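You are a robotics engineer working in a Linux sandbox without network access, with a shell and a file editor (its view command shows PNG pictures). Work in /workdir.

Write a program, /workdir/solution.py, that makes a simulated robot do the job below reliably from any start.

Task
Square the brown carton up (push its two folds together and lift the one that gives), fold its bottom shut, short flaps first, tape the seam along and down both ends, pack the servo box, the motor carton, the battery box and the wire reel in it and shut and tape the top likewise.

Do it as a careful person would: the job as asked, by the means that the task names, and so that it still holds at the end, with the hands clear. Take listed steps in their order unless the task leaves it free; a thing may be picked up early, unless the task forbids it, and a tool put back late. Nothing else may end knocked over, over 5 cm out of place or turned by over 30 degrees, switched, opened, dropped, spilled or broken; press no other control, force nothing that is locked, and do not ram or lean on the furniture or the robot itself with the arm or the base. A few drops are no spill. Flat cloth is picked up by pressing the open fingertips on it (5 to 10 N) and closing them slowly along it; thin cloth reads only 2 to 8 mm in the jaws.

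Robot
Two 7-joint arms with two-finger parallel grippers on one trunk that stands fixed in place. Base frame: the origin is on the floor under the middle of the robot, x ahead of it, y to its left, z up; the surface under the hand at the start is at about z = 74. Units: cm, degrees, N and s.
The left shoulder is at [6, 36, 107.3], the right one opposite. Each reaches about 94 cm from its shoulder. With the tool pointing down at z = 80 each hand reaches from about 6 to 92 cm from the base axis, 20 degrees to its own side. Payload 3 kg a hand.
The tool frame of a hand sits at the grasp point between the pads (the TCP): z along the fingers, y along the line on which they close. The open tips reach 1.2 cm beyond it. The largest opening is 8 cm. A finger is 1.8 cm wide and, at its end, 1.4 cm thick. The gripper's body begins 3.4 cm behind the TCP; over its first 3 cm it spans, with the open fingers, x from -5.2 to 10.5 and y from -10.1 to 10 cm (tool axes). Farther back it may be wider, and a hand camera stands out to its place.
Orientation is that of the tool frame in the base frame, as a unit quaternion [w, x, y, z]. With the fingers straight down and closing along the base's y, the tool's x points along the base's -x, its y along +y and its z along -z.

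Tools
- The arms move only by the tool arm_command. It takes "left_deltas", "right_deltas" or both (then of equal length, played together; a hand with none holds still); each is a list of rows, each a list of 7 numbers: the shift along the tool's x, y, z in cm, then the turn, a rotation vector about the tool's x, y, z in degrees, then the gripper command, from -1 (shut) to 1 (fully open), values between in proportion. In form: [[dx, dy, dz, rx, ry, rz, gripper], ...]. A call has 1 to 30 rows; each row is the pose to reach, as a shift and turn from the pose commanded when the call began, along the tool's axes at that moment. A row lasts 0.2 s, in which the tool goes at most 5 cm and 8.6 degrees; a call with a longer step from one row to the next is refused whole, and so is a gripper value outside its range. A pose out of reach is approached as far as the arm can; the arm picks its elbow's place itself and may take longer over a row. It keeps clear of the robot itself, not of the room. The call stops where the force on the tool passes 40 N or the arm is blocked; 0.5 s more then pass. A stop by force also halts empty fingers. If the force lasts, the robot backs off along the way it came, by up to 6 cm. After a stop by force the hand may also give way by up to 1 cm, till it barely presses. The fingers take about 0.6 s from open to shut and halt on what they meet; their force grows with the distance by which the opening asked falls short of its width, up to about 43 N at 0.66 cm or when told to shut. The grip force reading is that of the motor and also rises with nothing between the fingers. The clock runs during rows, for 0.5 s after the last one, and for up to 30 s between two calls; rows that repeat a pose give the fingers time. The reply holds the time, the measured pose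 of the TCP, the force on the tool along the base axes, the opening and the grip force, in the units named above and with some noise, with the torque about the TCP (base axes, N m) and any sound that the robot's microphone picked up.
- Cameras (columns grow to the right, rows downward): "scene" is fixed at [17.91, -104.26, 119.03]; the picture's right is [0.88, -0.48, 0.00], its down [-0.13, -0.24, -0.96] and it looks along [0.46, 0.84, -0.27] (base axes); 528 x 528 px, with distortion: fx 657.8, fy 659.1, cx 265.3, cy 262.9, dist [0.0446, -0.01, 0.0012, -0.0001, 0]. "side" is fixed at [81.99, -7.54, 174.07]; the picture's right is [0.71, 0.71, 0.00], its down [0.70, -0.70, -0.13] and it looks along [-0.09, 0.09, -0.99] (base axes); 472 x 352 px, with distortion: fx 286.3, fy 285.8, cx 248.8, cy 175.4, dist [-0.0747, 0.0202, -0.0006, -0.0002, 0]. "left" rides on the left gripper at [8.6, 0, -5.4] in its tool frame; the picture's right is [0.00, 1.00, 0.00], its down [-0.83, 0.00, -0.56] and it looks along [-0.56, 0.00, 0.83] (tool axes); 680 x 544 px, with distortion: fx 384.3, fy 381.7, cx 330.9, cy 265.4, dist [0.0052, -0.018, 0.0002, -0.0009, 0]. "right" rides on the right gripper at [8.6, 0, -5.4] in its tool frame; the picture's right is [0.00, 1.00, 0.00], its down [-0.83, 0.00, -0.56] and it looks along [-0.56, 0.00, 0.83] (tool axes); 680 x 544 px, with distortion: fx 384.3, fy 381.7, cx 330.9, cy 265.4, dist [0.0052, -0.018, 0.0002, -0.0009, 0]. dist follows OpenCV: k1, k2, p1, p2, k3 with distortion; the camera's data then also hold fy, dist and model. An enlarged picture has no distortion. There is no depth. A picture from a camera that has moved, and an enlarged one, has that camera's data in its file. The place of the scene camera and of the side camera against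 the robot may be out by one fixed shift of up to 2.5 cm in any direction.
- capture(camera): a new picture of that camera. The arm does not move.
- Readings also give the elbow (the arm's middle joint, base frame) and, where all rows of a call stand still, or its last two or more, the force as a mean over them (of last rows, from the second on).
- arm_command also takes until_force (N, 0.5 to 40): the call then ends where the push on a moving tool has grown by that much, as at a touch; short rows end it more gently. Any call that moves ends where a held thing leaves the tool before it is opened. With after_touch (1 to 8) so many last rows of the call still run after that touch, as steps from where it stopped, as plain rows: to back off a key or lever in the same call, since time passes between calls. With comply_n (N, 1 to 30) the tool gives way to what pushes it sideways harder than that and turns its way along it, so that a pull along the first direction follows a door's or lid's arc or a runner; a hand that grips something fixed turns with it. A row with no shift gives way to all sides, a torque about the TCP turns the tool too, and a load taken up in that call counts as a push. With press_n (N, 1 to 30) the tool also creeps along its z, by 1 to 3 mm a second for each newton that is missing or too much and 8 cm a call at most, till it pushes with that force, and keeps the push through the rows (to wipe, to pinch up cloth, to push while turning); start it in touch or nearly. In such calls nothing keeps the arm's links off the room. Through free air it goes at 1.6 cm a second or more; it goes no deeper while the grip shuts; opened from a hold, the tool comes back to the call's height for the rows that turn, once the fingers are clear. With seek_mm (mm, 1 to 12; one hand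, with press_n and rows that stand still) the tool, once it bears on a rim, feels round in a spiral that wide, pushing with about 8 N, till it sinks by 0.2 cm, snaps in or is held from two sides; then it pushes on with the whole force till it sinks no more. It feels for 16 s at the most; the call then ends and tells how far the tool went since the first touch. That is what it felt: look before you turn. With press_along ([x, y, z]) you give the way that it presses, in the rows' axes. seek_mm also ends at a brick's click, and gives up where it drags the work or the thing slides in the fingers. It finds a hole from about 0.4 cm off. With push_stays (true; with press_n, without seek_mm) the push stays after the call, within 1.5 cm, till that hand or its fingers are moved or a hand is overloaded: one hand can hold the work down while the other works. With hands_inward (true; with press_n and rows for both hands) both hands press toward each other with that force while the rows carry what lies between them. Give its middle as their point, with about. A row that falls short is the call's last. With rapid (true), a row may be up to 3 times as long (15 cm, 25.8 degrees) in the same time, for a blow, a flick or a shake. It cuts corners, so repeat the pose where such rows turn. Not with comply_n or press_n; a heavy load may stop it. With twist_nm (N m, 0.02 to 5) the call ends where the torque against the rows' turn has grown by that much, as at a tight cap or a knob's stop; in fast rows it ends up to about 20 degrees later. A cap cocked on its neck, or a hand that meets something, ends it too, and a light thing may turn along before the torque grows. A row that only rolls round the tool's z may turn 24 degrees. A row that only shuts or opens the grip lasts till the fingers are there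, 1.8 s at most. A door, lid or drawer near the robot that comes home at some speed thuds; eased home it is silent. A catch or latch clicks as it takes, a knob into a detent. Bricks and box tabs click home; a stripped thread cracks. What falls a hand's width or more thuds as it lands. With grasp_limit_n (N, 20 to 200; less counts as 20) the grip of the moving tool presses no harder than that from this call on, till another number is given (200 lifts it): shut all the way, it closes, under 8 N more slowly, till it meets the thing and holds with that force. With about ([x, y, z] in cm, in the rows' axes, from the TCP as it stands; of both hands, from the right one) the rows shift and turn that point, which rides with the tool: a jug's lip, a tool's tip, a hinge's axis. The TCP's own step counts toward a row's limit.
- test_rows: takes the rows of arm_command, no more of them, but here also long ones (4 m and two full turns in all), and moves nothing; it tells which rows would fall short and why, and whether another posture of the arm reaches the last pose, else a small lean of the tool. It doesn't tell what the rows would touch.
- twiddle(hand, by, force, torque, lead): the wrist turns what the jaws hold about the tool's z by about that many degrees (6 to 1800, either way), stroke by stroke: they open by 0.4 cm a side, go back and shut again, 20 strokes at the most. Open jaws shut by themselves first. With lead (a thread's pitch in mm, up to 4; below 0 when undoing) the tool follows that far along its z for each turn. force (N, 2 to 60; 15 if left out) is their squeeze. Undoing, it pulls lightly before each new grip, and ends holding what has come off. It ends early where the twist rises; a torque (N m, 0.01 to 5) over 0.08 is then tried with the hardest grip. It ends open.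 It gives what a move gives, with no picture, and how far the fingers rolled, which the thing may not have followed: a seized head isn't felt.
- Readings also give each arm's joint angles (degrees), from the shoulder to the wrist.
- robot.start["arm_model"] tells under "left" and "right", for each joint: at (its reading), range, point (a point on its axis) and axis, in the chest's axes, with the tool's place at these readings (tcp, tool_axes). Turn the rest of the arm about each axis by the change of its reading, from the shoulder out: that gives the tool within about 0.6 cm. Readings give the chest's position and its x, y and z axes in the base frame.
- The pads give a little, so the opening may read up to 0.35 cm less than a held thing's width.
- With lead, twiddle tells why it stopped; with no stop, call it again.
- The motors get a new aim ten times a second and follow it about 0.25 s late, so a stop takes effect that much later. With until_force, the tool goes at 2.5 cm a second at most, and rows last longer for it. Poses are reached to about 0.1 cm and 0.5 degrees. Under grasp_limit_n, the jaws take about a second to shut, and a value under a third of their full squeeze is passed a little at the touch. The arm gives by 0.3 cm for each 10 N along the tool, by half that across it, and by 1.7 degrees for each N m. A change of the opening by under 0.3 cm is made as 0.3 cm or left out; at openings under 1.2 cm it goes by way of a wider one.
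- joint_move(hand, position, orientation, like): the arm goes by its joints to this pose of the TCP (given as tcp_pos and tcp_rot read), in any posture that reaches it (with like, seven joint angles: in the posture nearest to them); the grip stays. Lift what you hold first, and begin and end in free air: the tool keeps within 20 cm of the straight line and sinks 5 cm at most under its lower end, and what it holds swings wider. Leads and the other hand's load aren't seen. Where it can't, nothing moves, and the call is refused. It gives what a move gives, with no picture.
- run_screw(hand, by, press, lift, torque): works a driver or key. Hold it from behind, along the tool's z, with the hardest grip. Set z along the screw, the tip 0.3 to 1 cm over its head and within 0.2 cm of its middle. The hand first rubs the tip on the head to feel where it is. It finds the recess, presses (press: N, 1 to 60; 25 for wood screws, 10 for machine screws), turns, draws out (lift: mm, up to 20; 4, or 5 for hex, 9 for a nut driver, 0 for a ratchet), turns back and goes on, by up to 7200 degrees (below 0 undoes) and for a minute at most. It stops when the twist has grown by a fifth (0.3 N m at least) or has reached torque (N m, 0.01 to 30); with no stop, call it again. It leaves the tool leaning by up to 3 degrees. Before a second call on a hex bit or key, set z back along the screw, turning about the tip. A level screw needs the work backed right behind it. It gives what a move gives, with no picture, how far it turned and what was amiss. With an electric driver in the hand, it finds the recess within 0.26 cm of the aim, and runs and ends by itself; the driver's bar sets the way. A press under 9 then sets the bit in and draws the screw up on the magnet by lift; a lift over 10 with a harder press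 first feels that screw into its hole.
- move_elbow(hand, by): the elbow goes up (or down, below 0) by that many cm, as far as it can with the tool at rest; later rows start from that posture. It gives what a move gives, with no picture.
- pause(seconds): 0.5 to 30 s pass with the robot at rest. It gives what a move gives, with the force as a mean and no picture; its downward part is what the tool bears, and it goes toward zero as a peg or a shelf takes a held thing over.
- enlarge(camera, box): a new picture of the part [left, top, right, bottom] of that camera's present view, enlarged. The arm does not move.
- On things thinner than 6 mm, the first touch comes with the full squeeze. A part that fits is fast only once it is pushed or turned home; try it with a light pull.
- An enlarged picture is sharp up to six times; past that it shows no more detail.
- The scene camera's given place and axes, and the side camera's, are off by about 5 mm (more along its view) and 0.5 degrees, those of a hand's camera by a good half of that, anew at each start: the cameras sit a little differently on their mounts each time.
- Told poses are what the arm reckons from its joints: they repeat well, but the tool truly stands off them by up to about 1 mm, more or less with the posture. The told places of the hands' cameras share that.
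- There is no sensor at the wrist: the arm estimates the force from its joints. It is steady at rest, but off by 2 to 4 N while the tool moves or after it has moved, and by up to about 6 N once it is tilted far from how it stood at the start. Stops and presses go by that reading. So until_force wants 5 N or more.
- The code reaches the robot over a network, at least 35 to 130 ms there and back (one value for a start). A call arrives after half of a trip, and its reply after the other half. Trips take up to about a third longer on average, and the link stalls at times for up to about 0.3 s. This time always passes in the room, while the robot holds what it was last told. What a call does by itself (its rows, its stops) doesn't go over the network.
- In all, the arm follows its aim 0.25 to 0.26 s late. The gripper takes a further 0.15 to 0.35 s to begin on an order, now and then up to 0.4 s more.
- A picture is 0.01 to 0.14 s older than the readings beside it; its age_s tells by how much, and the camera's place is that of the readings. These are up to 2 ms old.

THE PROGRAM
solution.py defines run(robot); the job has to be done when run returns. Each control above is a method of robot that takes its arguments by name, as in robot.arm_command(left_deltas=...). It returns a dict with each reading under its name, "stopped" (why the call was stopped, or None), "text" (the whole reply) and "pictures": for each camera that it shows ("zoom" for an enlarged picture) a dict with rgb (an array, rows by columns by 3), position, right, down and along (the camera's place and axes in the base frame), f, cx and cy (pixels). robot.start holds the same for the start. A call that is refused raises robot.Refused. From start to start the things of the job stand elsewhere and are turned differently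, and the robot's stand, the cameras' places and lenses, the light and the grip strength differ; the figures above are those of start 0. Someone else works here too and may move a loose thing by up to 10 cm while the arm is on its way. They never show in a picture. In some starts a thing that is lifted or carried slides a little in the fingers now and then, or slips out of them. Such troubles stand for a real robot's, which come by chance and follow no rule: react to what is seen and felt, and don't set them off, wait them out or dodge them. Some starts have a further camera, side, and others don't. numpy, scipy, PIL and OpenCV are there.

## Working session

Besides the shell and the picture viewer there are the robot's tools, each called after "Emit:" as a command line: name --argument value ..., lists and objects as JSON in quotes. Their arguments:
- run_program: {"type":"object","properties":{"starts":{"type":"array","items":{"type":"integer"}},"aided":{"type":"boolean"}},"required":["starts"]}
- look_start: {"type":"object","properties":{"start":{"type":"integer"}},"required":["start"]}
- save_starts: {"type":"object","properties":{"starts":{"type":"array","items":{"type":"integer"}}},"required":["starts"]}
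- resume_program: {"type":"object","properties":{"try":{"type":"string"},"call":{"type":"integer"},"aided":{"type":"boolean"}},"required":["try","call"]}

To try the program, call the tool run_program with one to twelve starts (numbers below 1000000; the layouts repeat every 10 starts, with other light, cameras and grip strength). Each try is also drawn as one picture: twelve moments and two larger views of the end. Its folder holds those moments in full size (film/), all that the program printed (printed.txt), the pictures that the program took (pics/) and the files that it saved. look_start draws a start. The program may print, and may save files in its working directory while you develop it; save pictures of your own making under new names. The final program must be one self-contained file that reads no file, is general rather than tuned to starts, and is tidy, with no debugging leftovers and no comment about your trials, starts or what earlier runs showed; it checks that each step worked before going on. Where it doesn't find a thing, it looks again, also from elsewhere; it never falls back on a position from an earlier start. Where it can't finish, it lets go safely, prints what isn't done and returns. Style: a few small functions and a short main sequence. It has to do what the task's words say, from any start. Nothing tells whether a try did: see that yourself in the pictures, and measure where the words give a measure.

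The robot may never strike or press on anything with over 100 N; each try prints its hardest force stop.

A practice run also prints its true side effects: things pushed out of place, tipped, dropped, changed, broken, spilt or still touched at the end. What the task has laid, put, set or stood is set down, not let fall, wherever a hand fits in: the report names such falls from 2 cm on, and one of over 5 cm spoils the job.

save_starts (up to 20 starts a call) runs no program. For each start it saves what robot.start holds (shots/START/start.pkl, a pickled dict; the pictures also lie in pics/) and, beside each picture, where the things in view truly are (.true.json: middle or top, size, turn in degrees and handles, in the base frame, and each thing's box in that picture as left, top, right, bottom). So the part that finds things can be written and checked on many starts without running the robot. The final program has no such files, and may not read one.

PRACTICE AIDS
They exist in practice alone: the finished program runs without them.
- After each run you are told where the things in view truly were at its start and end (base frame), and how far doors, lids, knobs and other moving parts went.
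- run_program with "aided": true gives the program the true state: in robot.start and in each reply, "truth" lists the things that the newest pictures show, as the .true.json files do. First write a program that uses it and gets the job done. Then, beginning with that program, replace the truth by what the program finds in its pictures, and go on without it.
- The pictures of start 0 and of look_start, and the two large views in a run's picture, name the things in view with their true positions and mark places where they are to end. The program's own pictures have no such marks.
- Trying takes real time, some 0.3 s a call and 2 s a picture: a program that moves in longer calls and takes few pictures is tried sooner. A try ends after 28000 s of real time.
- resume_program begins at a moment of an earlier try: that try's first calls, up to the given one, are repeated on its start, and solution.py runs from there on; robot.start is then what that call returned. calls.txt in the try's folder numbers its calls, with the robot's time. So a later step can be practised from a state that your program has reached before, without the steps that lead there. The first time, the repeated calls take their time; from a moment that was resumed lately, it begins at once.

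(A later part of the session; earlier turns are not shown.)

```bash
cd /workdir && sed -n 1,420p dev/main.py
```

```text
"""Squares up a flat carton, shuts and tapes its bottom, packs four parts and shuts and tapes its top.

Units are cm, degrees and N. Poses are 4 x 4 matrices. The carton's own frame has its origin in the
middle of the walls, x across the seam, y along the seam and z through the tube.
"""
from collections import namedtuple
from contextlib import suppress
from functools import partial

import cv2
import numpy as np
from numpy.linalg import inv, norm
from scipy.optimize import minimize
from scipy.spatial.transform import Rotation

X, Y, Z = np.eye(3)
HANDS = ("left", "right")
SIDES = (1, -1)
TABLE = 74.0
TRIES = 5

LONG, SHORT, CARD, FLAP = 22.0, 15.0, 0.35, 7.4
SHORT_HINGE, LONG_HINGE = 4.65, 5.1
TOP = LONG_HINGE + CARD / 2
ON_FLAPS = 12.6
WORK_X, WORK_YAW = 64.5, 70
SHOULDER = {"left": np.array([6, 36, 107.3]), "right": np.array([6, -36, 107.3])}
POSTURE = {"left": [20, 0, 0, 100, 10, 73, -56], "right": [9, -5, 0, 106, 11, 75, -68],
           "pinch": [20, 5, 30, 145, -110, 70, 70]}

TIP, TIP_EDGE, CAMERA = (0, 0, 1.2), (0.9, 0, 1.2), (8.6, 0, -5.4)
ROLLER, ROLLER_RADIUS = (14.15, -5.05, 0), 1.2
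HANDLE, HANDLE_WIDTH = (-3.6, -1.85, 0), 2.2

# Hue range and range of colour strength, after white balance.
LABELLED = {"orange": (45, 80, 0.3, 9), "red": (-15, 25, 0.3, 9), "green": (130, 170, 0.2, 9), "blue": (-160, -100, 0.2, 9)}
COLOURS = {"card": (35, 90, 0.19, 0.6), "gun": (-15, 25, 0.22, 9), **LABELLED}

# The parts go in two stacks. edge: where a part's outer end lies across the carton; bed: the height it
# rests on; grip_tilt and tilt: how far the hand is tilted to take it and to set it down.
Part = namedtuple("Part", "name colour size edge bed grip_tilt tilt")
PARTS = [Part("servo box", "blue", (6.2, 4.4, 3.4), 7.3, 0.8, 10, 22),
         Part("motor carton", "green", (7.2, 4.0, 3.0), -7.4, 0.5, 18, 26),
         Part("battery box", "orange", (6.4, 3.6, 3.2), -6.8, 3.5, 10, 14),
         Part("wire reel", "red", (5.0, 5.0, 3.2), 6.5, 4.2, 10, 14)]


class Stuck(Exception):
    """A step did not work."""


def expect(fine, trouble):
    if not fine:
        raise Stuck(trouble)


# ---------------------------------------------------------------- geometry

def rot(axis, angle):
    return Rotation.from_rotvec(np.multiply(axis, angle), degrees=True).as_matrix()


def rotvec(matrix):
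    return Rotation.from_matrix(matrix[:3, :3]).as_rotvec(degrees=True)


def down(yaw):
    """Fingers straight down; at yaw 0 the camera is on the robot's side and looks ahead."""
    return rot(Z, yaw) @ np.diag([-1.0, 1.0, -1.0])


def pose(position=(0, 0, 0), turn=np.eye(3)):
    matrix = np.eye(4)
    matrix[:3, :3], matrix[:3, 3] = turn, position
    return matrix


def placed(position, turn, point):
    """The pose, turned so, whose own point lies at the position."""
    return pose(position - turn @ point, turn)


def raised(frame, height):
    return pose(height * Z) @ frame


def carried(frame, points):
    return np.asarray(points) @ frame[:3, :3].T + frame[:3, 3]


def blend(a, b, share):
    position = (1 - share) * a[:3, 3] + share * b[:3, 3]
    return pose(position, a[:3, :3] @ rot(rotvec(inv(a) @ b), share))


def apart(a, b):
    """Distance and angle between two poses."""
    return np.array([norm(a[:3, 3] - b[:3, 3]), norm(rotvec(inv(a) @ b))])


def yaw_of(frame):
    return np.degrees(np.arctan2(frame[1, 0], frame[0, 0]))


def in_reach(hand, goal, pivot=TIP):
    """The goal, leant about a point of the tool as far as it takes to bring the wrist within the arm's reach."""
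    spot = carried(goal, pivot)
    axis = np.cross(spot - SHOULDER[hand], Z)
    for angle in np.arange(0, 40, 0.5):
        leant = placed(spot, rot(axis / norm(axis), angle) @ goal[:3, :3], pivot)
        x, y, z = carried(inv(leant), SHOULDER[hand])
        if np.hypot(np.hypot(x, y) - 8.8, z + 21) < 70:
            break
    return leant


# ---------------------------------------------------------------- arms

class Arms:
    """Keeps track of the commanded poses and turns way points into rows."""

    def __init__(self, robot):
        self.robot, self.now, self.sounds = robot, dict(robot.start), []
        self.aim = {hand: self.tcp(hand) for hand in HANDS}
        self.gap = dict.fromkeys(HANDS, 8.0)

    def call(self, control, **arguments):
        try:
            reply = getattr(self.robot, control)(**arguments)
        except self.robot.Refused as refusal:
            raise Stuck(f"{control} was refused: {refusal}")
        self.now.update(reply)
        self.sounds += str(reply.get("heard", "")).split(", ")
        return reply

    def tcp(self, hand):
        turn = Rotation.from_quat(np.roll(self.now[hand + "_tcp_rot"], -1))
        return pose(self.now[hand + "_tcp_pos"], turn.as_matrix())

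    def force(self, hand):
        return np.array(self.now[hand + "_force"])

    def opening(self, hand):
        return self.now[hand + "_finger_gap"]

    def view(self, hand):
        return View(self.call("capture", camera=hand)["pictures"][hand])

    def follow(self, hands, way, gap=None, step=4.0, turn=7.5, **options):
        """Takes the hands along a way: for each point of it, one pose a hand. Tells whether a touch ended it."""
        rows, start = [], [self.aim[hand] for hand in hands]
        for goal, opening in zip(way, np.broadcast_to(gap, len(way))):
            goal = list(map(in_reach, hands, goal))
            count = int(max(np.max(apart(a, b) / (step, turn)) for a, b in zip(start, goal))) + 1
            rows += [[blend(a, b, (i + 1) / count) for a, b in zip(start, goal)] + [opening] for i in range(count)]
            start = goal
        return any(self.play(hands, rows[i:i + 30], options) for i in range(0, len(rows), 30))

    def play(self, hands, rows, options):
        deltas = {hand + "_deltas": [] for hand in hands}
        for *goals, opening in rows:
            for hand, goal in zip(hands, goals):
                self.gap[hand] = self.gap[hand] if opening is None else opening
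                shift = inv(self.aim[hand]) @ goal
                deltas[hand + "_deltas"].append(np.r_[shift[:3, 3], rotvec(shift), self.gap[hand] / 4 - 1].tolist())
        reply = self.call("arm_command", **deltas, **options)
        cut_short = reply["stopped"] or "out of reach" in reply["text"]
        for hand, goal in zip(hands, rows[-1]):
            distance = apart(goal, self.tcp(hand))[0]
            astray = distance > 0.3 + 0.08 * norm(self.force(hand))
            self.aim[hand] = self.tcp(hand) if cut_short or astray else goal
        if reply["stopped"]:
            expect("until_force" in options, reply["stopped"])
            return True
        expect(all(apart(goal, self.aim[hand])[0] < 2 for hand, goal in zip(hands, rows[-1])), "a pose is out of reach")
        return False

    def both(self, *way, **options):
        return self.follow(HANDS, way, **options)

    def move(self, hand, *way, **options):
        return self.follow([hand], [[goal] for goal in way], **options)

    def grip(self, hand, gap, **options):
        self.move(hand, self.aim[hand], gap=gap, **options)

    def settle(self, hand, goal, posture):
        """Goes to the goal by the joints, to end in a known posture."""
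        quaternion = np.roll(Rotation.from_matrix(goal[:3, :3]).as_quat(), 1)
        self.call("joint_move", hand=hand, position=goal[:3, 3].tolist(), orientation=quaternion.tolist(), like=posture)
        self.aim[hand] = goal


# ---------------------------------------------------------------- seeing

class View:
    """A picture of a hand camera, white-balanced and split into hue and colour strength."""

    def __init__(self, picture):
        lens = np.array([[picture["f"], 0, picture["cx"]], [0, picture.get("fy", picture["f"]), picture["cy"]], [0, 0, 1]])
        rgb = cv2.undistort(picture["rgb"], lens, np.array(picture.get("dist", np.zeros(5))))
        red, green, blue = cv2.split(np.log(cv2.GaussianBlur(np.float32(rgb), (0, 0), 1) + 8))
        tint = red - green + 1j * (green - blue)
        grey = abs(tint) < 0.22
        tint -= np.median(tint.real[grey]) + 1j * np.median(tint.imag[grey])
        self.hue, self.strength, self.brightness = np.angle(tint, deg=True), abs(tint), green
        self.eye = np.array(picture["position"])
        self.matrix = lens @ np.array([picture["right"], picture["down"], picture["along"]])

    def mask(self, colour):
        low, high, weak, strong = COLOURS[colour]
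        return (low < self.hue) & (self.hue < high) & (weak < self.strength) & (self.strength < strong)

    def evidence(self, colour, solids):
        """1 where a thing of that colour shows near the solids, 0 on what may hide the carton, -1 elsewhere."""
        shown, coloured = self.mask(colour), self.strength > 0.3
        behind = self.brightness[(cv2.dilate(self.outline(solids), np.ones((51, 51))) > 0) & ~coloured]
        if colour in LABELLED and behind.size:
            shown |= self.brightness > np.percentile(behind, 40) + 0.38
        return np.where(shown, 1, np.where(coloured & (colour == "card"), 0, -1)).astype(np.float32)

    def pixels(self, points):
        rays = (points - self.eye) @ self.matrix.T
        return rays[..., :2] / np.maximum(rays[..., 2:], 1)

    def outline(self, solids):
        """The pixels that these convex solids cover."""
        image = np.zeros(self.hue.shape, np.uint8)
        for solid in solids:
            cv2.fillConvexPoly(image, cv2.convexHull(np.int32(16 * self.pixels(solid))), 1, shift=4)
        return image

    def blob(self, colour, spot, radius):
        """The points, at the height of the spot, of the largest patch of the colour around it."""
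        mask = self.mask(colour) if colour == "card" else self.mask(colour) & ~self.mask("card")
        mask = cv2.morphologyEx(np.uint8(mask), cv2.MORPH_OPEN, np.ones((3, 3)))
        _, labels = cv2.connectedComponents(cv2.dilate(mask, np.ones((11, 11))))
        rays = np.column_stack([columns, rows, np.ones_like(rows)]) @ inv(self.matrix).T
        points = self.eye + rays * (spot[2] - self.eye[2]) / np.minimum(rays[:, 2:], -1e-3)
        near = norm(points - spot, axis=1) < radius
        labels = labels[rows, columns]
        return points[near & (labels == np.bincount(labels[near], minlength=1).argmax())]


def fit(views, colour, shape, guesses, steps):
    """Finds the numbers for which shape(*numbers) covers the colour best. Returns them and the overlap, 0 to 1."""
    evidence = [view.evidence(colour, shape(*guesses[0])) for view in views]
    smooth = [cv2.GaussianBlur(image, (0, 0), 1.5) for image in evidence]

    def misfit(scaled):
        solids = shape(*scaled * steps)
        return -sum(cv2.sumElems(image * view.outline(solids))[0] for view, image in zip(views, smooth))

    best = min(np.divide(guesses, steps), key=misfit)
    for size in (2, -1, 0.5):
        for axis in np.eye(len(steps)):
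            best = min((best + jump * axis for jump in (0, -1, 1, -3, 3, -6, 6)), key=misfit)
        simplex = best + size * np.eye(len(steps) + 1, len(steps), -1)
        best = minimize(misfit, best, method="Nelder-Mead",
                        options={"initial_simplex": simplex, "xatol": 0.03, "fatol": np.inf}).x
    shared = either = 1
    for view, image in zip(views, evidence):
        inside = view.outline(shape(*best * steps))
        around = cv2.dilate(inside, np.ones((31, 31))) > inside
        shared += np.sum((image > 0) & (inside > 0))
        either += np.sum((image != 0) & (inside > 0)) + np.sum((image > 0) & around)
    return best * steps, shared / (either + 200)


def block(size, middle=(0, 0, 0)):
    return middle + np.array([(x, y, z) for x in SIDES for y in SIDES for z in SIDES]) * size / 2


def drum(size, middle=(0, 0, 0)):
    ring = np.exp(2j * np.pi * np.arange(24) / 24)
    return middle + np.array([(p.real, p.imag, z) for p in ring for z in SIDES]) * size / 2


def carton_shape(corner, lower=0, shorts=0, left=0, right=0):
    """The carton's twelve panels, given the angle of its corners and how far the lower and the upper flaps are folded in."""
    along, across = LONG / 2 * Y, SHORT / 2 * rot(Z, corner - 90) @ X
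    walls = [(along, -across, SHORT_HINGE, shorts), (-along, across, SHORT_HINGE, shorts),
             (across, along, LONG_HINGE, left), (-across, -along, LONG_HINGE, right)]
    panels, low = [], np.radians(lower)
    for middle, edge, hinge, high in walls:
        out, high = np.cross(edge, Z) / norm(edge), np.radians(high)
        profile = middle + out * CARD / 2 + [-hinge * Z - FLAP * (np.cos(low) * Z + np.sin(low) * out), -hinge * Z,
                                             hinge * Z, hinge * Z + FLAP * (np.cos(high) * Z - np.sin(high) * out)]
        for i, inset in enumerate((0.5, 0, 0.5)):
            half = edge * (1 - inset / norm(edge))
            panels.append(np.vstack([profile[i:i + 2] + half, profile[i:i + 2] - half]))
    return np.array(panels)


def viewpoint(hand, target, distance, tilt):
    """A pose in which the hand's camera, facing inward, has the target in the clear upper part of its picture."""
    focus = CAMERA + distance * rot(Y, -21) @ Z
    return in_reach(hand, placed(target, down(-75 if hand == "left" else 75) @ rot(Y, tilt), focus), focus)


# ---------------------------------------------------------------- finding

Carton = namedtuple("Carton", "frame corner shorts longs views")


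def rest(arms, place):
    """Takes the hands to where their cameras see the place from both sides."""
    homes = [viewpoint(hand, place + 8 * Z, 51, -12) for hand in HANDS]
    if any(apart(home, arms.aim[hand]).max() > 0.01 for hand, home in zip(HANDS, homes)):
        arms.both(homes, gap=8)
        for hand, home in zip(HANDS, homes):
            arms.settle(hand, home, POSTURE[hand])


def find_carton(arms, place, shape, guesses, steps):
    """Fits shape(x, y, ...) to the carton; where it does not fit, looks again from elsewhere."""
    for shift in (0, 10, -10):
        spot = place + shift * Y
        rest(arms, spot)
        views = [arms.view(hand) for hand in HANDS]
        points = np.vstack([view.blob("card", spot + 6 * Z, 32) for view in views])
        if len(points) > 5000:
            x, y, _ = points.mean(axis=0)
            numbers, overlap = fit(views, "card", shape, [(x, y, *guess) for guess in guesses], (1, 1, *steps))
            if overlap > 0.88:
                return numbers, views
    raise Stuck("the carton is not seen lying or standing as it should")


def lying_shape(corner):
    """The carton on a long wall, flat or open, in a frame on the table under its middle, x along the tube."""
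    height = CARD + SHORT / 2 * abs(np.sin(np.radians(corner)))
    return carried(pose(height * Z, rot(Y, -90)), carton_shape(corner))


def find_lying(arms, place):
    def shape(x, y, yaw, corner):
        return carried(pose((x, y, TABLE), rot(Z, yaw)), lying_shape(corner))

    guesses = [(yaw, corner) for yaw in range(-30, 31, 15) for corner in (3, 45, 90)]
    (x, y, yaw, corner), views = find_carton(arms, place, shape, guesses, (3, 4))
    return Carton(pose((x, y, TABLE), rot(Z, yaw)), corner, 0, 0, views)


def find_standing(arms, place, height):
    """The carton upright with its middle at that height: on its open flaps, or on its shut bottom."""
    def shape(x, y, yaw, corner, *upper):
        frame = pose((x, y, TABLE + height), rot(Z, yaw))
        return carried(frame, carton_shape(corner, 0 if height == ON_FLAPS else 90, *np.minimum(upper, 90)))

    flaps = [(0, 0), (80, 0), (80, 50), (-15, -65), (80, -65)]
    guesses = [(WORK_YAW + yaw, 90, shorts, longs, longs) for yaw in (-20, 0, 20) for shorts, longs in flaps]
    (x, y, yaw, corner, shorts, *longs), views = find_carton(arms, place, shape, guesses, (3, 3, 8, 8, 8))
    return Carton(pose((x, y, TABLE + height), rot(Z, yaw)), corner, shorts, longs, views)


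def find_thing(arms, hand, name, colour, solids, spots, distance):
    """Searches round the spots, at their height, in turn and takes a last look from right above the thing."""
    for spot in np.array(spots):
        def shape(x, y, turn):
            return [carried(pose((x, y, spot[2]), rot(Z, turn)), solid) for solid in solids]

        for height in (45, distance, distance, distance):
            arms.move(hand, viewpoint(hand, spot, height, 17), gap=8)
            view = arms.view(hand)
            points = view.blob(colour, spot, height / 2)
            if len(points) < 100:
                break
            guesses = [(*(points.mean(axis=0) - rot(Z, turn) @ solid.mean(axis=0))[:2], turn)
                       for solid in solids for turn in range(-180, 180, 10)]
            (x, y, turn), overlap = fit([view], colour, shape, guesses, (0.5, 0.5, 5))
            if height == distance and overlap > 0.6 and norm((x, y) - spot[:2]) < 2.5:
                return pose((x, y, spot[2]), rot(Z, turn))
            spot = np.array([x, y, spot[2]])
    raise Stuck(f"the {name} is not found")


def expect_unmoved(arms, hands, name, colour, solids, frame):
    """A last look from close by, since somebody may have moved the thing meanwhile."""
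    def shape(x, y):
        return [carried(frame, solid) + (x, y, 0) for solid in solids]

    shift, overlap = fit([arms.view(hand) for hand in hands], colour, shape, [(0, 0)], (0.4, 0.4))
    expect(overlap > 0.4 and norm(shift) < 1.2, f"the {name} has been moved")


def in_hand(arms, hand, colour, solids, guess):
    """The pose of a held thing in the tool's frame: it can slide and pitch between the pads."""
    def slid(x, z, pitch):
        return pose((x, 0, z), rot(Y, pitch)) @ guess

    def shape(*numbers):
        return [carried(arms.tcp(hand) @ slid(*numbers), solid) for solid in solids]

    numbers, overlap = fit([arms.view(hand)], colour, shape, [(0, 0, 0)], (0.3, 0.3, 3))
    return slid(*numbers)


def gun_solids():
    """The red pieces of the tape gun: its handle and the face of its hub."""
    return [block((13, 2.1, 3.1), (-8.8, -1.85, 0)), drum((7.3, 7.3, 0), (3.7, 0.85, 2.45))]


def find_gun(arms):
    spots = [(x, y, TABLE + 2.9) for x, y in ((72, -38), (66, -55), (72, -22))]
    return find_thing(arms, "right", "tape gun", "gun", gun_solids(), spots, 32)


def part_solid(part):
    return (drum if part.name == "wire reel" else block)(part.size)


def find_part(arms, part):
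    spots = [(x, y, TABLE + 0.4 + part.size[2] / 2) for x, y in ((74, 32), (62, 42), (72, 12), (62, 18))]
    return find_thing(arms, "left", part.name, part.colour, [part_solid(part)], spots, 22)


def choose_place(arms):
    """A spot on the table that leaves the hands room between the tape gun and the parts."""
```

```bash
cd /workdir && sed -n 420,900p dev/main.py
```

```text
    """A spot on the table that leaves the hands room between the tape gun and the parts."""
    clear_of_gun = find_gun(arms)[1, 3] + 30
    clear_of_parts = min(find_part(arms, part)[1, 3] for part in PARTS) - 29.5
    return np.array([WORK_X, min(max(-6, clear_of_gun), clear_of_parts), TABLE])


# ---------------------------------------------------------------- squaring the carton up

def bring(arms, place):
    """Slides the flat carton to the place under the fingertips of both hands."""
    def hands(frame, lift):
        return [frame @ placed((-1, y, z + lift), down(0), TIP) for y, z in ((15.2, 0.55), (-8, 0.8))]

    carton, goal = find_lying(arms, place), pose(place - 3 * X)
    if carton.corner > 15 or all(apart(carton.frame, goal) < (1.5, 5)):
        return True
    arms.both(hands(carton.frame, 12), hands(carton.frame, 2), gap=3)
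    arms.both(*[hands(blend(carton.frame, goal, share), 0) for share in np.linspace(0, 1, 6)], step=0.6)
    arms.both(hands(goal, 12))


def drawn_in(corner):
    """Where the middle of the lower long wall is kept while the carton opens."""
    return np.interp(corner, (20, 75), (SHORT / 2, 0))


def on_folds(frame, corner, squeeze, rock=None, lift=None):
    """Both hands with a fingertip's edge in the two folds, when the carton is open by that corner angle.

    The carton is rocked up about the lower crease between the folds and drawn to the right as it opens.
    """
    rock = np.interp(corner, (30, 90, 145), (0, 30, 42)) if rock is None else rock
    lift = np.interp(corner, (8, 30), (0.15, 0.8)) if lift is None else lift
    crease = np.array([0, drawn_in(corner) - LONG / 2, CARD + lift])
    left, right = crease + LONG * rot(X, rock) @ Y, crease - SHORT * rot(X, rock - corner) @ Y
    inward = squeeze * (right - left) / norm(right - left)
    left_tilt = np.interp(corner - rock, (8, 45, 60, 103), (10, 25, 38, 75))
    right_tilt = np.interp(corner, (2, 10, 60), (12, 20, 35))
    return [frame @ placed(left + inward, rot(X, -left_tilt) @ down(90), TIP_EDGE),
            frame @ placed(right - inward, rot(X, right_tilt) @ down(-90), TIP_EDGE)]


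def square_up(arms, place):
    """Pushes the two folds together, lifts the right one and bends the creases past square until they stay."""
    def squeeze(corner):
        return np.interp(corner, (10, 30, 90), (0.9, 0.55, 0.35))

    def opened(corners):
        return [on_folds(frame, corner, squeeze(corner)) for corner in corners]

    carton = find_lying(arms, place)
    if abs(carton.corner - 90) < 20:
        return True
    start = carton.corner if carton.corner > 8 else 2
    frame = carton.frame @ pose((SHORT / 2 * np.cos(np.radians(start)) - drawn_in(start)) * Y)
    beside = on_folds(frame, start, -0.8, 0, 0.15)
    arms.both([raised(hand, 16) for hand in beside], [raised(hand, 3) for hand in beside], gap=4)
    expect_unmoved(arms, HANDS, "carton", "card", lying_shape(start), carton.frame)
    arms.both(beside, step=0.6)
    arms.both(on_folds(frame, start, squeeze(start), 0, 0.15), step=0.3)
    arms.both(*opened(np.linspace(start, 132, 23)[1:]), step=1)
    arms.call("pause", seconds=15)
    way_back = zip(np.interp(range(11), (0, 5, 10), (105, 105, 88)), np.interp(range(11), (0, 5, 10), (33, 15, 6)))
    arms.both(*opened(np.linspace(132, 105, 6)[1:]), *[on_folds(frame, a, 0.3, rock, 0.2) for a, rock in way_back], step=0.8)
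    left, right = arms.aim["left"], arms.aim["right"]
    clear = [pose(frame[:3, :3] @ (0, 2.5, 0)) @ left, pose(frame[:3, :3] @ (0, -2, 1.5)) @ right]
    arms.both(clear, step=0.6)
    arms.both([pose(clear[0][:3, 3] + (0, 3, 26), down(60)), pose(clear[1][:3, 3] + (0, -3, 14), down(-60))])


def stand_up(arms, place):
    """Pinches the upper long flap and stands the tube on its top flaps."""
    tube = find_lying(arms, place)
    lean = SHORT / 2 * rot(X, tube.corner - 90) @ Z
    lying = tube.frame @ pose((0, 0, CARD + lean[2]), rot(Y, -90))
    pinch = pose((lean[2] + CARD / 2, -lean[1], 10.4), down(90))
    upright = pose(place + ON_FLAPS * Z)
    turned = upright @ pose(turn=rot(Z, WORK_YAW - 180))
    start = lying @ pinch
    arms.move("left", pose((56, 30, TABLE + 40), down(-45)))
    arms.settle("right", raised(start @ pose(-7 * Z), 15), POSTURE["pinch"])
    arms.move("right", start @ pose(-6 * Z), gap=4)
    arms.move("right", start, step=2)
    arms.grip("right", 0, grasp_limit_n=200)
    expect(0.05 < arms.opening("right") < 0.8, "the flap is not in the fingers")
    shares = np.linspace(0, 1, 9)
    arms.move("right", raised(start, 2),
              *[raised(blend(lying, upright, s), 7 * np.sin(np.pi * (0.85 * s + 0.1)) + 2 * s) @ pinch for s in shares],
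              *[raised(blend(upright, turned, s), 2) @ pinch for s in shares], step=2, turn=6)
    arms.move("right", raised(turned, -0.3) @ pinch, until_force=5)
    arms.grip("right", 4)
    arms.move("right", raised(arms.aim["right"], 9))
    find_standing(arms, place, ON_FLAPS)
    return True


# ---------------------------------------------------------------- folding

def on_flap(out, angle, radius, off):
    """A point at that radius on the upper flap that faces out, folded in by the angle, and so far off its outside."""
    half, hinge = (LONG / 2, SHORT_HINGE) if out[1] else (SHORT / 2, LONG_HINGE)
    sine, cosine = np.sin(np.radians(angle)), np.cos(np.radians(angle))
    return out * (half + CARD / 2 - radius * sine + off * cosine) + Z * (hinge + radius * cosine + off * sine)


def at_shorts(frame, angle, radius, off, gap):
    """Both hands with their inner finger at a short flap each."""
    tilt = np.interp(angle, (30, 70), (0, 8))
    return [frame @ placed(on_flap(side * Y, angle, radius, off), rot(X, -side * tilt) @ down(90 + 90 * side),
                           (0, gap / 2 + 0.7, 0.5)) for side in SIDES]


def fold_shorts(arms, place, height):
    """Bends the short flaps far in, so that they spring back to level."""
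    def gap(angle):
        return np.interp(angle, (-15, 60), (2, 8))

    def hands(angle, lift=0):
        radius = np.interp(angle, (40, 110, 148), (5.5, 4.2, 3.6))
        return at_shorts(raised(carton.frame, lift), angle, radius, 0.95, gap(angle))

    carton = find_standing(arms, place, height)
    if carton.shorts > 20:
        return True
    angles = np.linspace(min(carton.shorts, 0) - 15, 148, 19)
    arms.both(hands(angles[0], 8), hands(angles[0]), gap=2)
    arms.both(*map(hands, angles), gap=gap(angles), step=1.2)
    arms.call("pause", seconds=5)
    arms.both(*map(hands, np.linspace(148, 70, 5)), hands(70, 10), step=2)


def spread_shorts(arms, place):
    """Bends the short top flaps outward, out of the way of the wrist."""
    def hands(angle, lift=0):
        return at_shorts(raised(carton.frame, lift), angle, 6, -0.95, 5)

    carton = find_standing(arms, place, TOP)
    if carton.shorts < -12:
        return True
    arms.both(hands(10, 8), gap=5)
    arms.both(hands(10), step=2)
    arms.both(*map(hands, np.linspace(10, -84, 11)), step=1.2)
    arms.call("pause", seconds=4)
    arms.both(*map(hands, (-60, -35, -10)), hands(-10, 8), step=2)


def at_long(frame, side, point, tilt):
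    """A hand, camera outward and tilted so, with its fingertips at the point, mirrored to its own side."""
    return frame @ placed(point * (side, 1, 1), rot(Y, side * tilt) @ down(90 + 90 * side), (0, 0, 0.3))


def fold_longs(arms, place, height):
    """Folds both long flaps down and holds them there, so that they spring back only to a low roof.

    Spread flaps would shove the light carton about, so the left one goes first and then holds it down.
    """
    def hands(angles, shift=0):
        return [at_long(carton.frame, side, on_flap(X, a, np.interp(a, (-70, -40, 30, 80), (7.5, 6, 6, 4.6)), 1.2) + shift,
                        np.interp(a, (-60, -12, 0, 70), (28, 8, 8, 28))) for side, a in zip(SIDES, angles)]

    carton = find_standing(arms, place, height)
    if min(carton.longs) > 38:
        return True
    start = np.full(2, min(*carton.longs, 0) - 14)
    stages = [(-15, -22), (30, -22), (60, -35), (85, -50), (97, -50), (97, 70)] if start[0] < -45 else []
    stages = [start, *stages, (93, 93)]
    arms.both(hands(start, 3 * X + 9 * Z), hands(start), gap=5)
    for a, b in zip(stages, stages[1:]):
        arms.both(*map(hands, np.linspace(a, b, int(np.abs(np.subtract(a, b)).max() / 8) + 2)[1:]), step=1.2)
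    arms.call("pause", seconds=8)
    arms.both(*[hands((a, a)) for a in (70, 50, 30)], hands((20, 20), 8 * (X + Z)), step=2)


def spread_longs(arms, place):
    """Bends the long top flaps outward, so that a hand can go down into the carton."""
    def hands(angle, radius, lift=0):
        point = on_flap(X, angle, radius, -1.2) + lift * Z
        return [at_long(carton.frame, side, point, np.interp(angle, (-90, 0), (-5, 12))) for side in SIDES]

    carton = find_standing(arms, place, TOP)
    if max(carton.longs) < -55:
        return True
    arms.both(hands(8, 6.3, 9), gap=5)
    arms.both(hands(8, 6.3), step=2)
    arms.both(*[hands(a, np.interp(a, (-80, -20), (5.5, 6.3))) for a in np.linspace(8, -116, 15)], step=1.2)
    arms.call("pause", seconds=5)
    arms.both(*[hands(a, 5.5) for a in (-90, -65, -40)], hands(-40, 5.5, 10), step=2)


def turn_over(arms, place):
    """Takes the carton by its long walls between the fingertips of both hands and rolls it onto its bottom."""
    def hands(frame, tilt, across, lift=0):
        edge = 0.9 * np.sign(tilt)
        return [raised(frame @ placed((side * across, 0, -edge - 1), np.column_stack([-Z, -side * Y, -side * X])
                                      @ rot(Y, -tilt), (edge, 0, 1.2)), lift) for side in SIDES]

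    def rolled(share):
        aloft = blend(raised(start, 6.5), pose(place + (ON_FLAPS + 6.5) * Z, rot(Z, WORK_YAW)), share)
        return hands(aloft @ pose(turn=rot(X, 180 * share)), 26 * share - 13, 7.2)

    start = find_standing(arms, place, ON_FLAPS).frame
    end = pose(place + TOP * Z, rot(Z, WORK_YAW) @ rot(X, 180))
    arms.both(hands(start, -60, 20, 14), hands(start, -28, 11), hands(start, -13, 9.3), gap=8)
    arms.both(hands(start, -13, 7.2), step=0.5)
    arms.both(rolled(0), step=1.5)
    arms.both(*[rolled(share) for share in np.linspace(0, 1, 25)])
    arms.both(hands(end, 13, 7.2, 1.7), step=1.5)
    arms.both(hands(end, 13, 7.2), step=0.5)
    arms.both(hands(end, 13, 10, 0.2), step=1)
    arms.both(hands(end, 60, 18, 19), [pose(place + (-4, 22 * side, 36), down(0)) for side in SIDES])
    find_standing(arms, place, TOP)
    return True


# ---------------------------------------------------------------- taping

def with_roller(frame, along, height, lean):
    """The right hand's pose that has the gun's roller over the seam's line, so high above the carton's top."""
    turn = rot(X, -lean) @ np.column_stack([-Z, -Y, -X])
    return frame @ placed((0, along, TOP + height), turn, ROLLER) @ pose(HANDLE, down(0))


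def run_gun(arms, frame, *way, **options):
    """Moves the roller through (along, height, lean) points. Returns what is heard meanwhile."""
    arms.sounds.clear()
    arms.move("right", *[with_roller(frame, *point) for point in way], **options)
    expect(abs(arms.opening("right") - HANDLE_WIDTH) < 0.3, "the gun does not sit in the fingers")
    return list(arms.sounds)


def feel_wall(arms, frame, side, height, lean):
    """Creeps up to an end wall until the tape takes on it. Returns the roller's place for a firm press."""
    for depth in np.arange(-1, 1.7, 0.25):
        along = side * (LONG / 2 + CARD + ROLLER_RADIUS - depth)
        if "rip" in run_gun(arms, frame, (along, height, lean), step=0.5):
            return along - side * 0.2
    raise Stuck("the tape does not take on the end wall")


def lay_tape(arms, frame):
    """Runs the gun up the far end, along the seam and down the near end, while the left hand holds the flaps."""
    def on_seam(height):
        return frame @ placed((0, 5, TOP + height), rot(X, -20) @ down(-90), TIP_EDGE)

    def on_side(across, height):
        return frame @ placed((across, 0, TOP + height), rot(Y, 40) @ down(180), TIP_EDGE)

    roll = partial(run_gun, arms, frame)
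    arms.move("left", on_seam(10), on_seam(6), gap=8)
    arms.move("left", on_seam(2.5), on_seam(-0.5), gap=(8, 6), step=1)
    roll((-14.5, -4.55, -22), step=2)
    far = feel_wall(arms, frame, -1, -4.55, -22)
    roll((far, -1.5, -22), (far - 0.3, 0, -22), (far + 0.2, 1.1, -22), step=0.5)
    roll((-10, 0.9, -22), (-7, 0.8, -22), step=0.5)
    arms.move("left", on_seam(5), blend(on_seam(6), on_side(12, 6), 0.6), on_side(10, 5), on_side(5.5, 2))
    arms.move("left", on_side(5.5, -0.6), step=1)
    roll((-2, 0.8, -12), (11, 0.8, -8), (14.2, 0.8, 0), step=1)
    roll((14.2, 0.3, 60), (14.2, -1.6, 62), step=1, turn=5)
    near = feel_wall(arms, frame, 1, -1.6, 62)
    roll((near, -4.15, 62), step=0.5)
    expect("snap" in roll((near + 0.2, -4.15, 38), step=0.5, turn=3), "the tape is not cut")
    roll((16, -4, 40), step=1)
    arms.move("left", on_side(5.5, 5), on_side(20, 10))
    roll((16, 0, 15))


def is_taped(arms, frame):
    """Looks from both ends for the strip, which shows a stronger colour than the card beside it."""
    arms.both([frame @ pose((0, 16 * side, TOP + 13), down(-90 * side)) for side in SIDES], gap=8)
    line = [(side * (LONG / 2 + CARD), TOP - depth) for side in SIDES for depth in (1.5, 4.5)]
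    line += [(along, TOP) for along in range(-9, 10, 3)]
    points = carried(frame, [[(across, *point) for across in (-5.5, -1, 1, 5.5)] for point in line])
    contrast = []
    for view in map(arms.view, HANDS):
        strength = cv2.remap(cv2.blur(view.strength, (5, 5)), np.float32(view.pixels(points)), None, cv2.INTER_LINEAR)
        contrast.append(strength[:, 1:3].max(axis=1) - strength[:, ::3].mean(axis=1))
    print("CONTRAST", *contrast)
    return np.max(contrast, axis=0).min() > 0.08


def take_gun(arms):
    """Grips the gun's handle where it lies. Returns the hand's pose there."""
    gun = find_gun(arms)
    hold = gun @ pose(HANDLE, down(0))
    arms.move("right", raised(hold, 14), raised(hold, 7), gap=6)
    expect_unmoved(arms, ["right"], "tape gun", "gun", gun_solids(), gun)
    expect(not arms.move("right", hold, until_force=15), "the way to the gun's handle is blocked")
    arms.grip("right", 0, grasp_limit_n=200)
    expect(abs(arms.opening("right") - HANDLE_WIDTH) < 0.3, "the gun's handle is not in the fingers")
    return hold


def tape(arms, place, height):
    """Tapes the upper seam and lays the gun back."""
    frame = find_standing(arms, place, height).frame
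    hold = take_gun(arms)
    in_hand(arms, "right", "gun", gun_solids()[:1], inv(pose(HANDLE, down(0))))
    lifted, upended = pose((-2, 0, 14)) @ hold, pose((64, -38, TABLE + 34), with_roller(frame, 0, 0, 0)[:3, :3])
    over_far = with_roller(frame, -16, 3, -10)
    arms.move("right", lifted, step=2)
    try:
        arms.move("right", upended, over_far @ pose(-15 * Z), over_far)
        in_hand(arms, "right", "gun", gun_solids()[:1], inv(pose(HANDLE, down(0))))
        lay_tape(arms, frame)
        in_hand(arms, "right", "gun", gun_solids()[:1], inv(pose(HANDLE, down(0))))
    finally:
        above = raised(arms.aim["right"], 4)
        arms.move("right", above, pose((above[0, 3], -32, above[2, 3]), above[:3, :3]), upended, lifted, raised(hold, 3))
        arms.move("right", raised(hold, -0.2), until_force=8)
        arms.grip("right", 6)
        arms.move("right", raised(hold, 15))
    expect(is_taped(arms, find_standing(arms, place, height).frame), "the strip does not show all along")
    return True


# ---------------------------------------------------------------- packing

def grasp_pose(part, frame):
    """The left hand's pose on a part, across its width."""
    out = frame[:3, 3] - SHOULDER["left"]
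    bearing = np.degrees(np.arctan2(out[1], out[0]))
    least = bearing + np.interp(norm(out[:2]), (60, 68), (-135, -185))
    yaw = bearing - 90 if part.name == "wire reel" else least + (yaw_of(frame) - least) % 180
    turn = down(yaw) @ rot(Y, part.grip_tilt)
    return in_reach("left", pose(frame[:3, 3] + (part.size[2] / 2 - 0.3) * Z, turn))


def take_part(arms, part):
    """Grips a part where it lies. Returns the hand's pose there and the part's corners in the hand's frame."""
    frame = find_part(arms, part)
    grasp = grasp_pose(part, frame)
    arms.move("left", raised(grasp, 12), raised(grasp, 5), gap=part.size[1] + 2.2)
    expect_unmoved(arms, ["left"], part.name, part.colour, [part_solid(part)], frame)
    expect(not arms.move("left", grasp, until_force=10), f"the way to the {part.name} is blocked")
    arms.grip("left", 0, grasp_limit_n=20)
    expect(arms.opening("left") > 2.5, f"the {part.name} is not in the fingers")
    pitch = rot(Y, -np.degrees(np.arcsin(grasp[2, 0])))
    return grasp, pose(pitch @ Z * (part.size[2] / 2 - 0.3), pitch)


def set_down(arms, goal):
    """Lowers the left hand's part until it bears, and lets go."""
    arms.move("left", raised(goal, -0.8), until_force=6)
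    arms.grip("left", arms.opening("left") + 1.5)


def pack(arms, place, part):
    """Puts a part in its place in the carton, flush with a long wall."""
    def off_bed(outward, height):
        return pose(carton.frame[:3, :3] @ (side * outward, 0, height)) @ bed

    carton, side = find_standing(arms, place, TOP), np.sign(part.edge)
    spot = carried(carton.frame, (part.edge - side * part.size[0] / 2, 0, part.bed + part.size[2] - TOP))
    if any(len(view.blob(part.colour, spot, 6)) > 150 for view in carton.views):
        return True
    grasp, held = take_part(arms, part)
    in_hand(arms, "left", part.colour, [part_solid(part)], held)
    turn = down(90 + 90 * side) @ rot(Y, part.tilt)
    corners = carried(held, part_solid(part)) @ turn.T
    bed = carton.frame @ pose((part.edge - side * np.max(side * corners[:, 0]), 0, part.bed - TOP - corners[:, 2].min()), turn)
    aside = pose(carton.frame[:3, 3] + (-4, 26, 20), down(-60))
    arms.move("left", raised(grasp, 10), aside, off_bed(-2, 18))
    in_hand(arms, "left", part.colour, [part_solid(part)], held)
    if arms.move("left", off_bed(-1.5, 4.8), off_bed(0.3, 4.5), off_bed(0, 4), until_force=10):
        arms.move("left", off_bed(-2, 18), aside, raised(grasp, 10), raised(grasp, 3))
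        set_down(arms, grasp)
        raise Stuck("the way into the carton is blocked")
    set_down(arms, bed)
    arms.move("left", off_bed(-1, 5), off_bed(-2, 18), step=2)


# ---------------------------------------------------------------- the job

def withdraw(arms):
    """Lets go and takes the hands back, up and apart."""
    for hand, side in zip(HANDS, SIDES):
        arms.aim[hand] = arms.tcp(hand)
        back = arms.aim[hand] @ pose(-2 * Z)
        with suppress(Stuck):
            arms.grip(hand, min(arms.opening(hand) + 2, 8))
            arms.move(hand, back, raised(back, max(0, TABLE + 36 - back[2, 3])), step=2)
        with suppress(Stuck):
            arms.settle(hand, pose((56, 30 * side, TABLE + 42), down(-45 * side)), POSTURE[hand])


def carry_out(arms, name, step, *details):
    """Repeats a step until it reports what it has seen done."""
    for _ in range(TRIES):
        try:
            result = step(arms, *details)
            if result is not None:
                return result
        except Stuck as trouble:
            print(f"{name}: {trouble}")
            withdraw(arms)
    raise Stuck(name)


def run(robot):
    arms = Arms(robot)
    steps = [("bring the carton within reach", bring), ("square the carton up", square_up), ("stand it bottom up", stand_up),
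             ("fold the short bottom flaps", fold_shorts, ON_FLAPS), ("fold the long bottom flaps", fold_longs, ON_FLAPS),
             ("tape the bottom", tape, ON_FLAPS), ("turn the carton over", turn_over),
             ("spread the long top flaps", spread_longs), ("spread the short top flaps", spread_shorts),
             *[(f"pack the {part.name}", pack, part) for part in PARTS],
             ("fold the short top flaps", fold_shorts, TOP), ("fold the long top flaps", fold_longs, TOP),
             ("tape the top", tape, TOP)]
    try:
        place = carry_out(arms, "find the tape gun and the parts", choose_place)
        while steps:
            name, step, *details = steps[0]
            print("==", name)
            carry_out(arms, name, step, place, *details)
            steps.pop(0)
        print("Done: the carton is packed and taped.")
    except Stuck:
        withdraw(arms)
        print("Not done:", "; ".join(name for name, *_ in steps))
```

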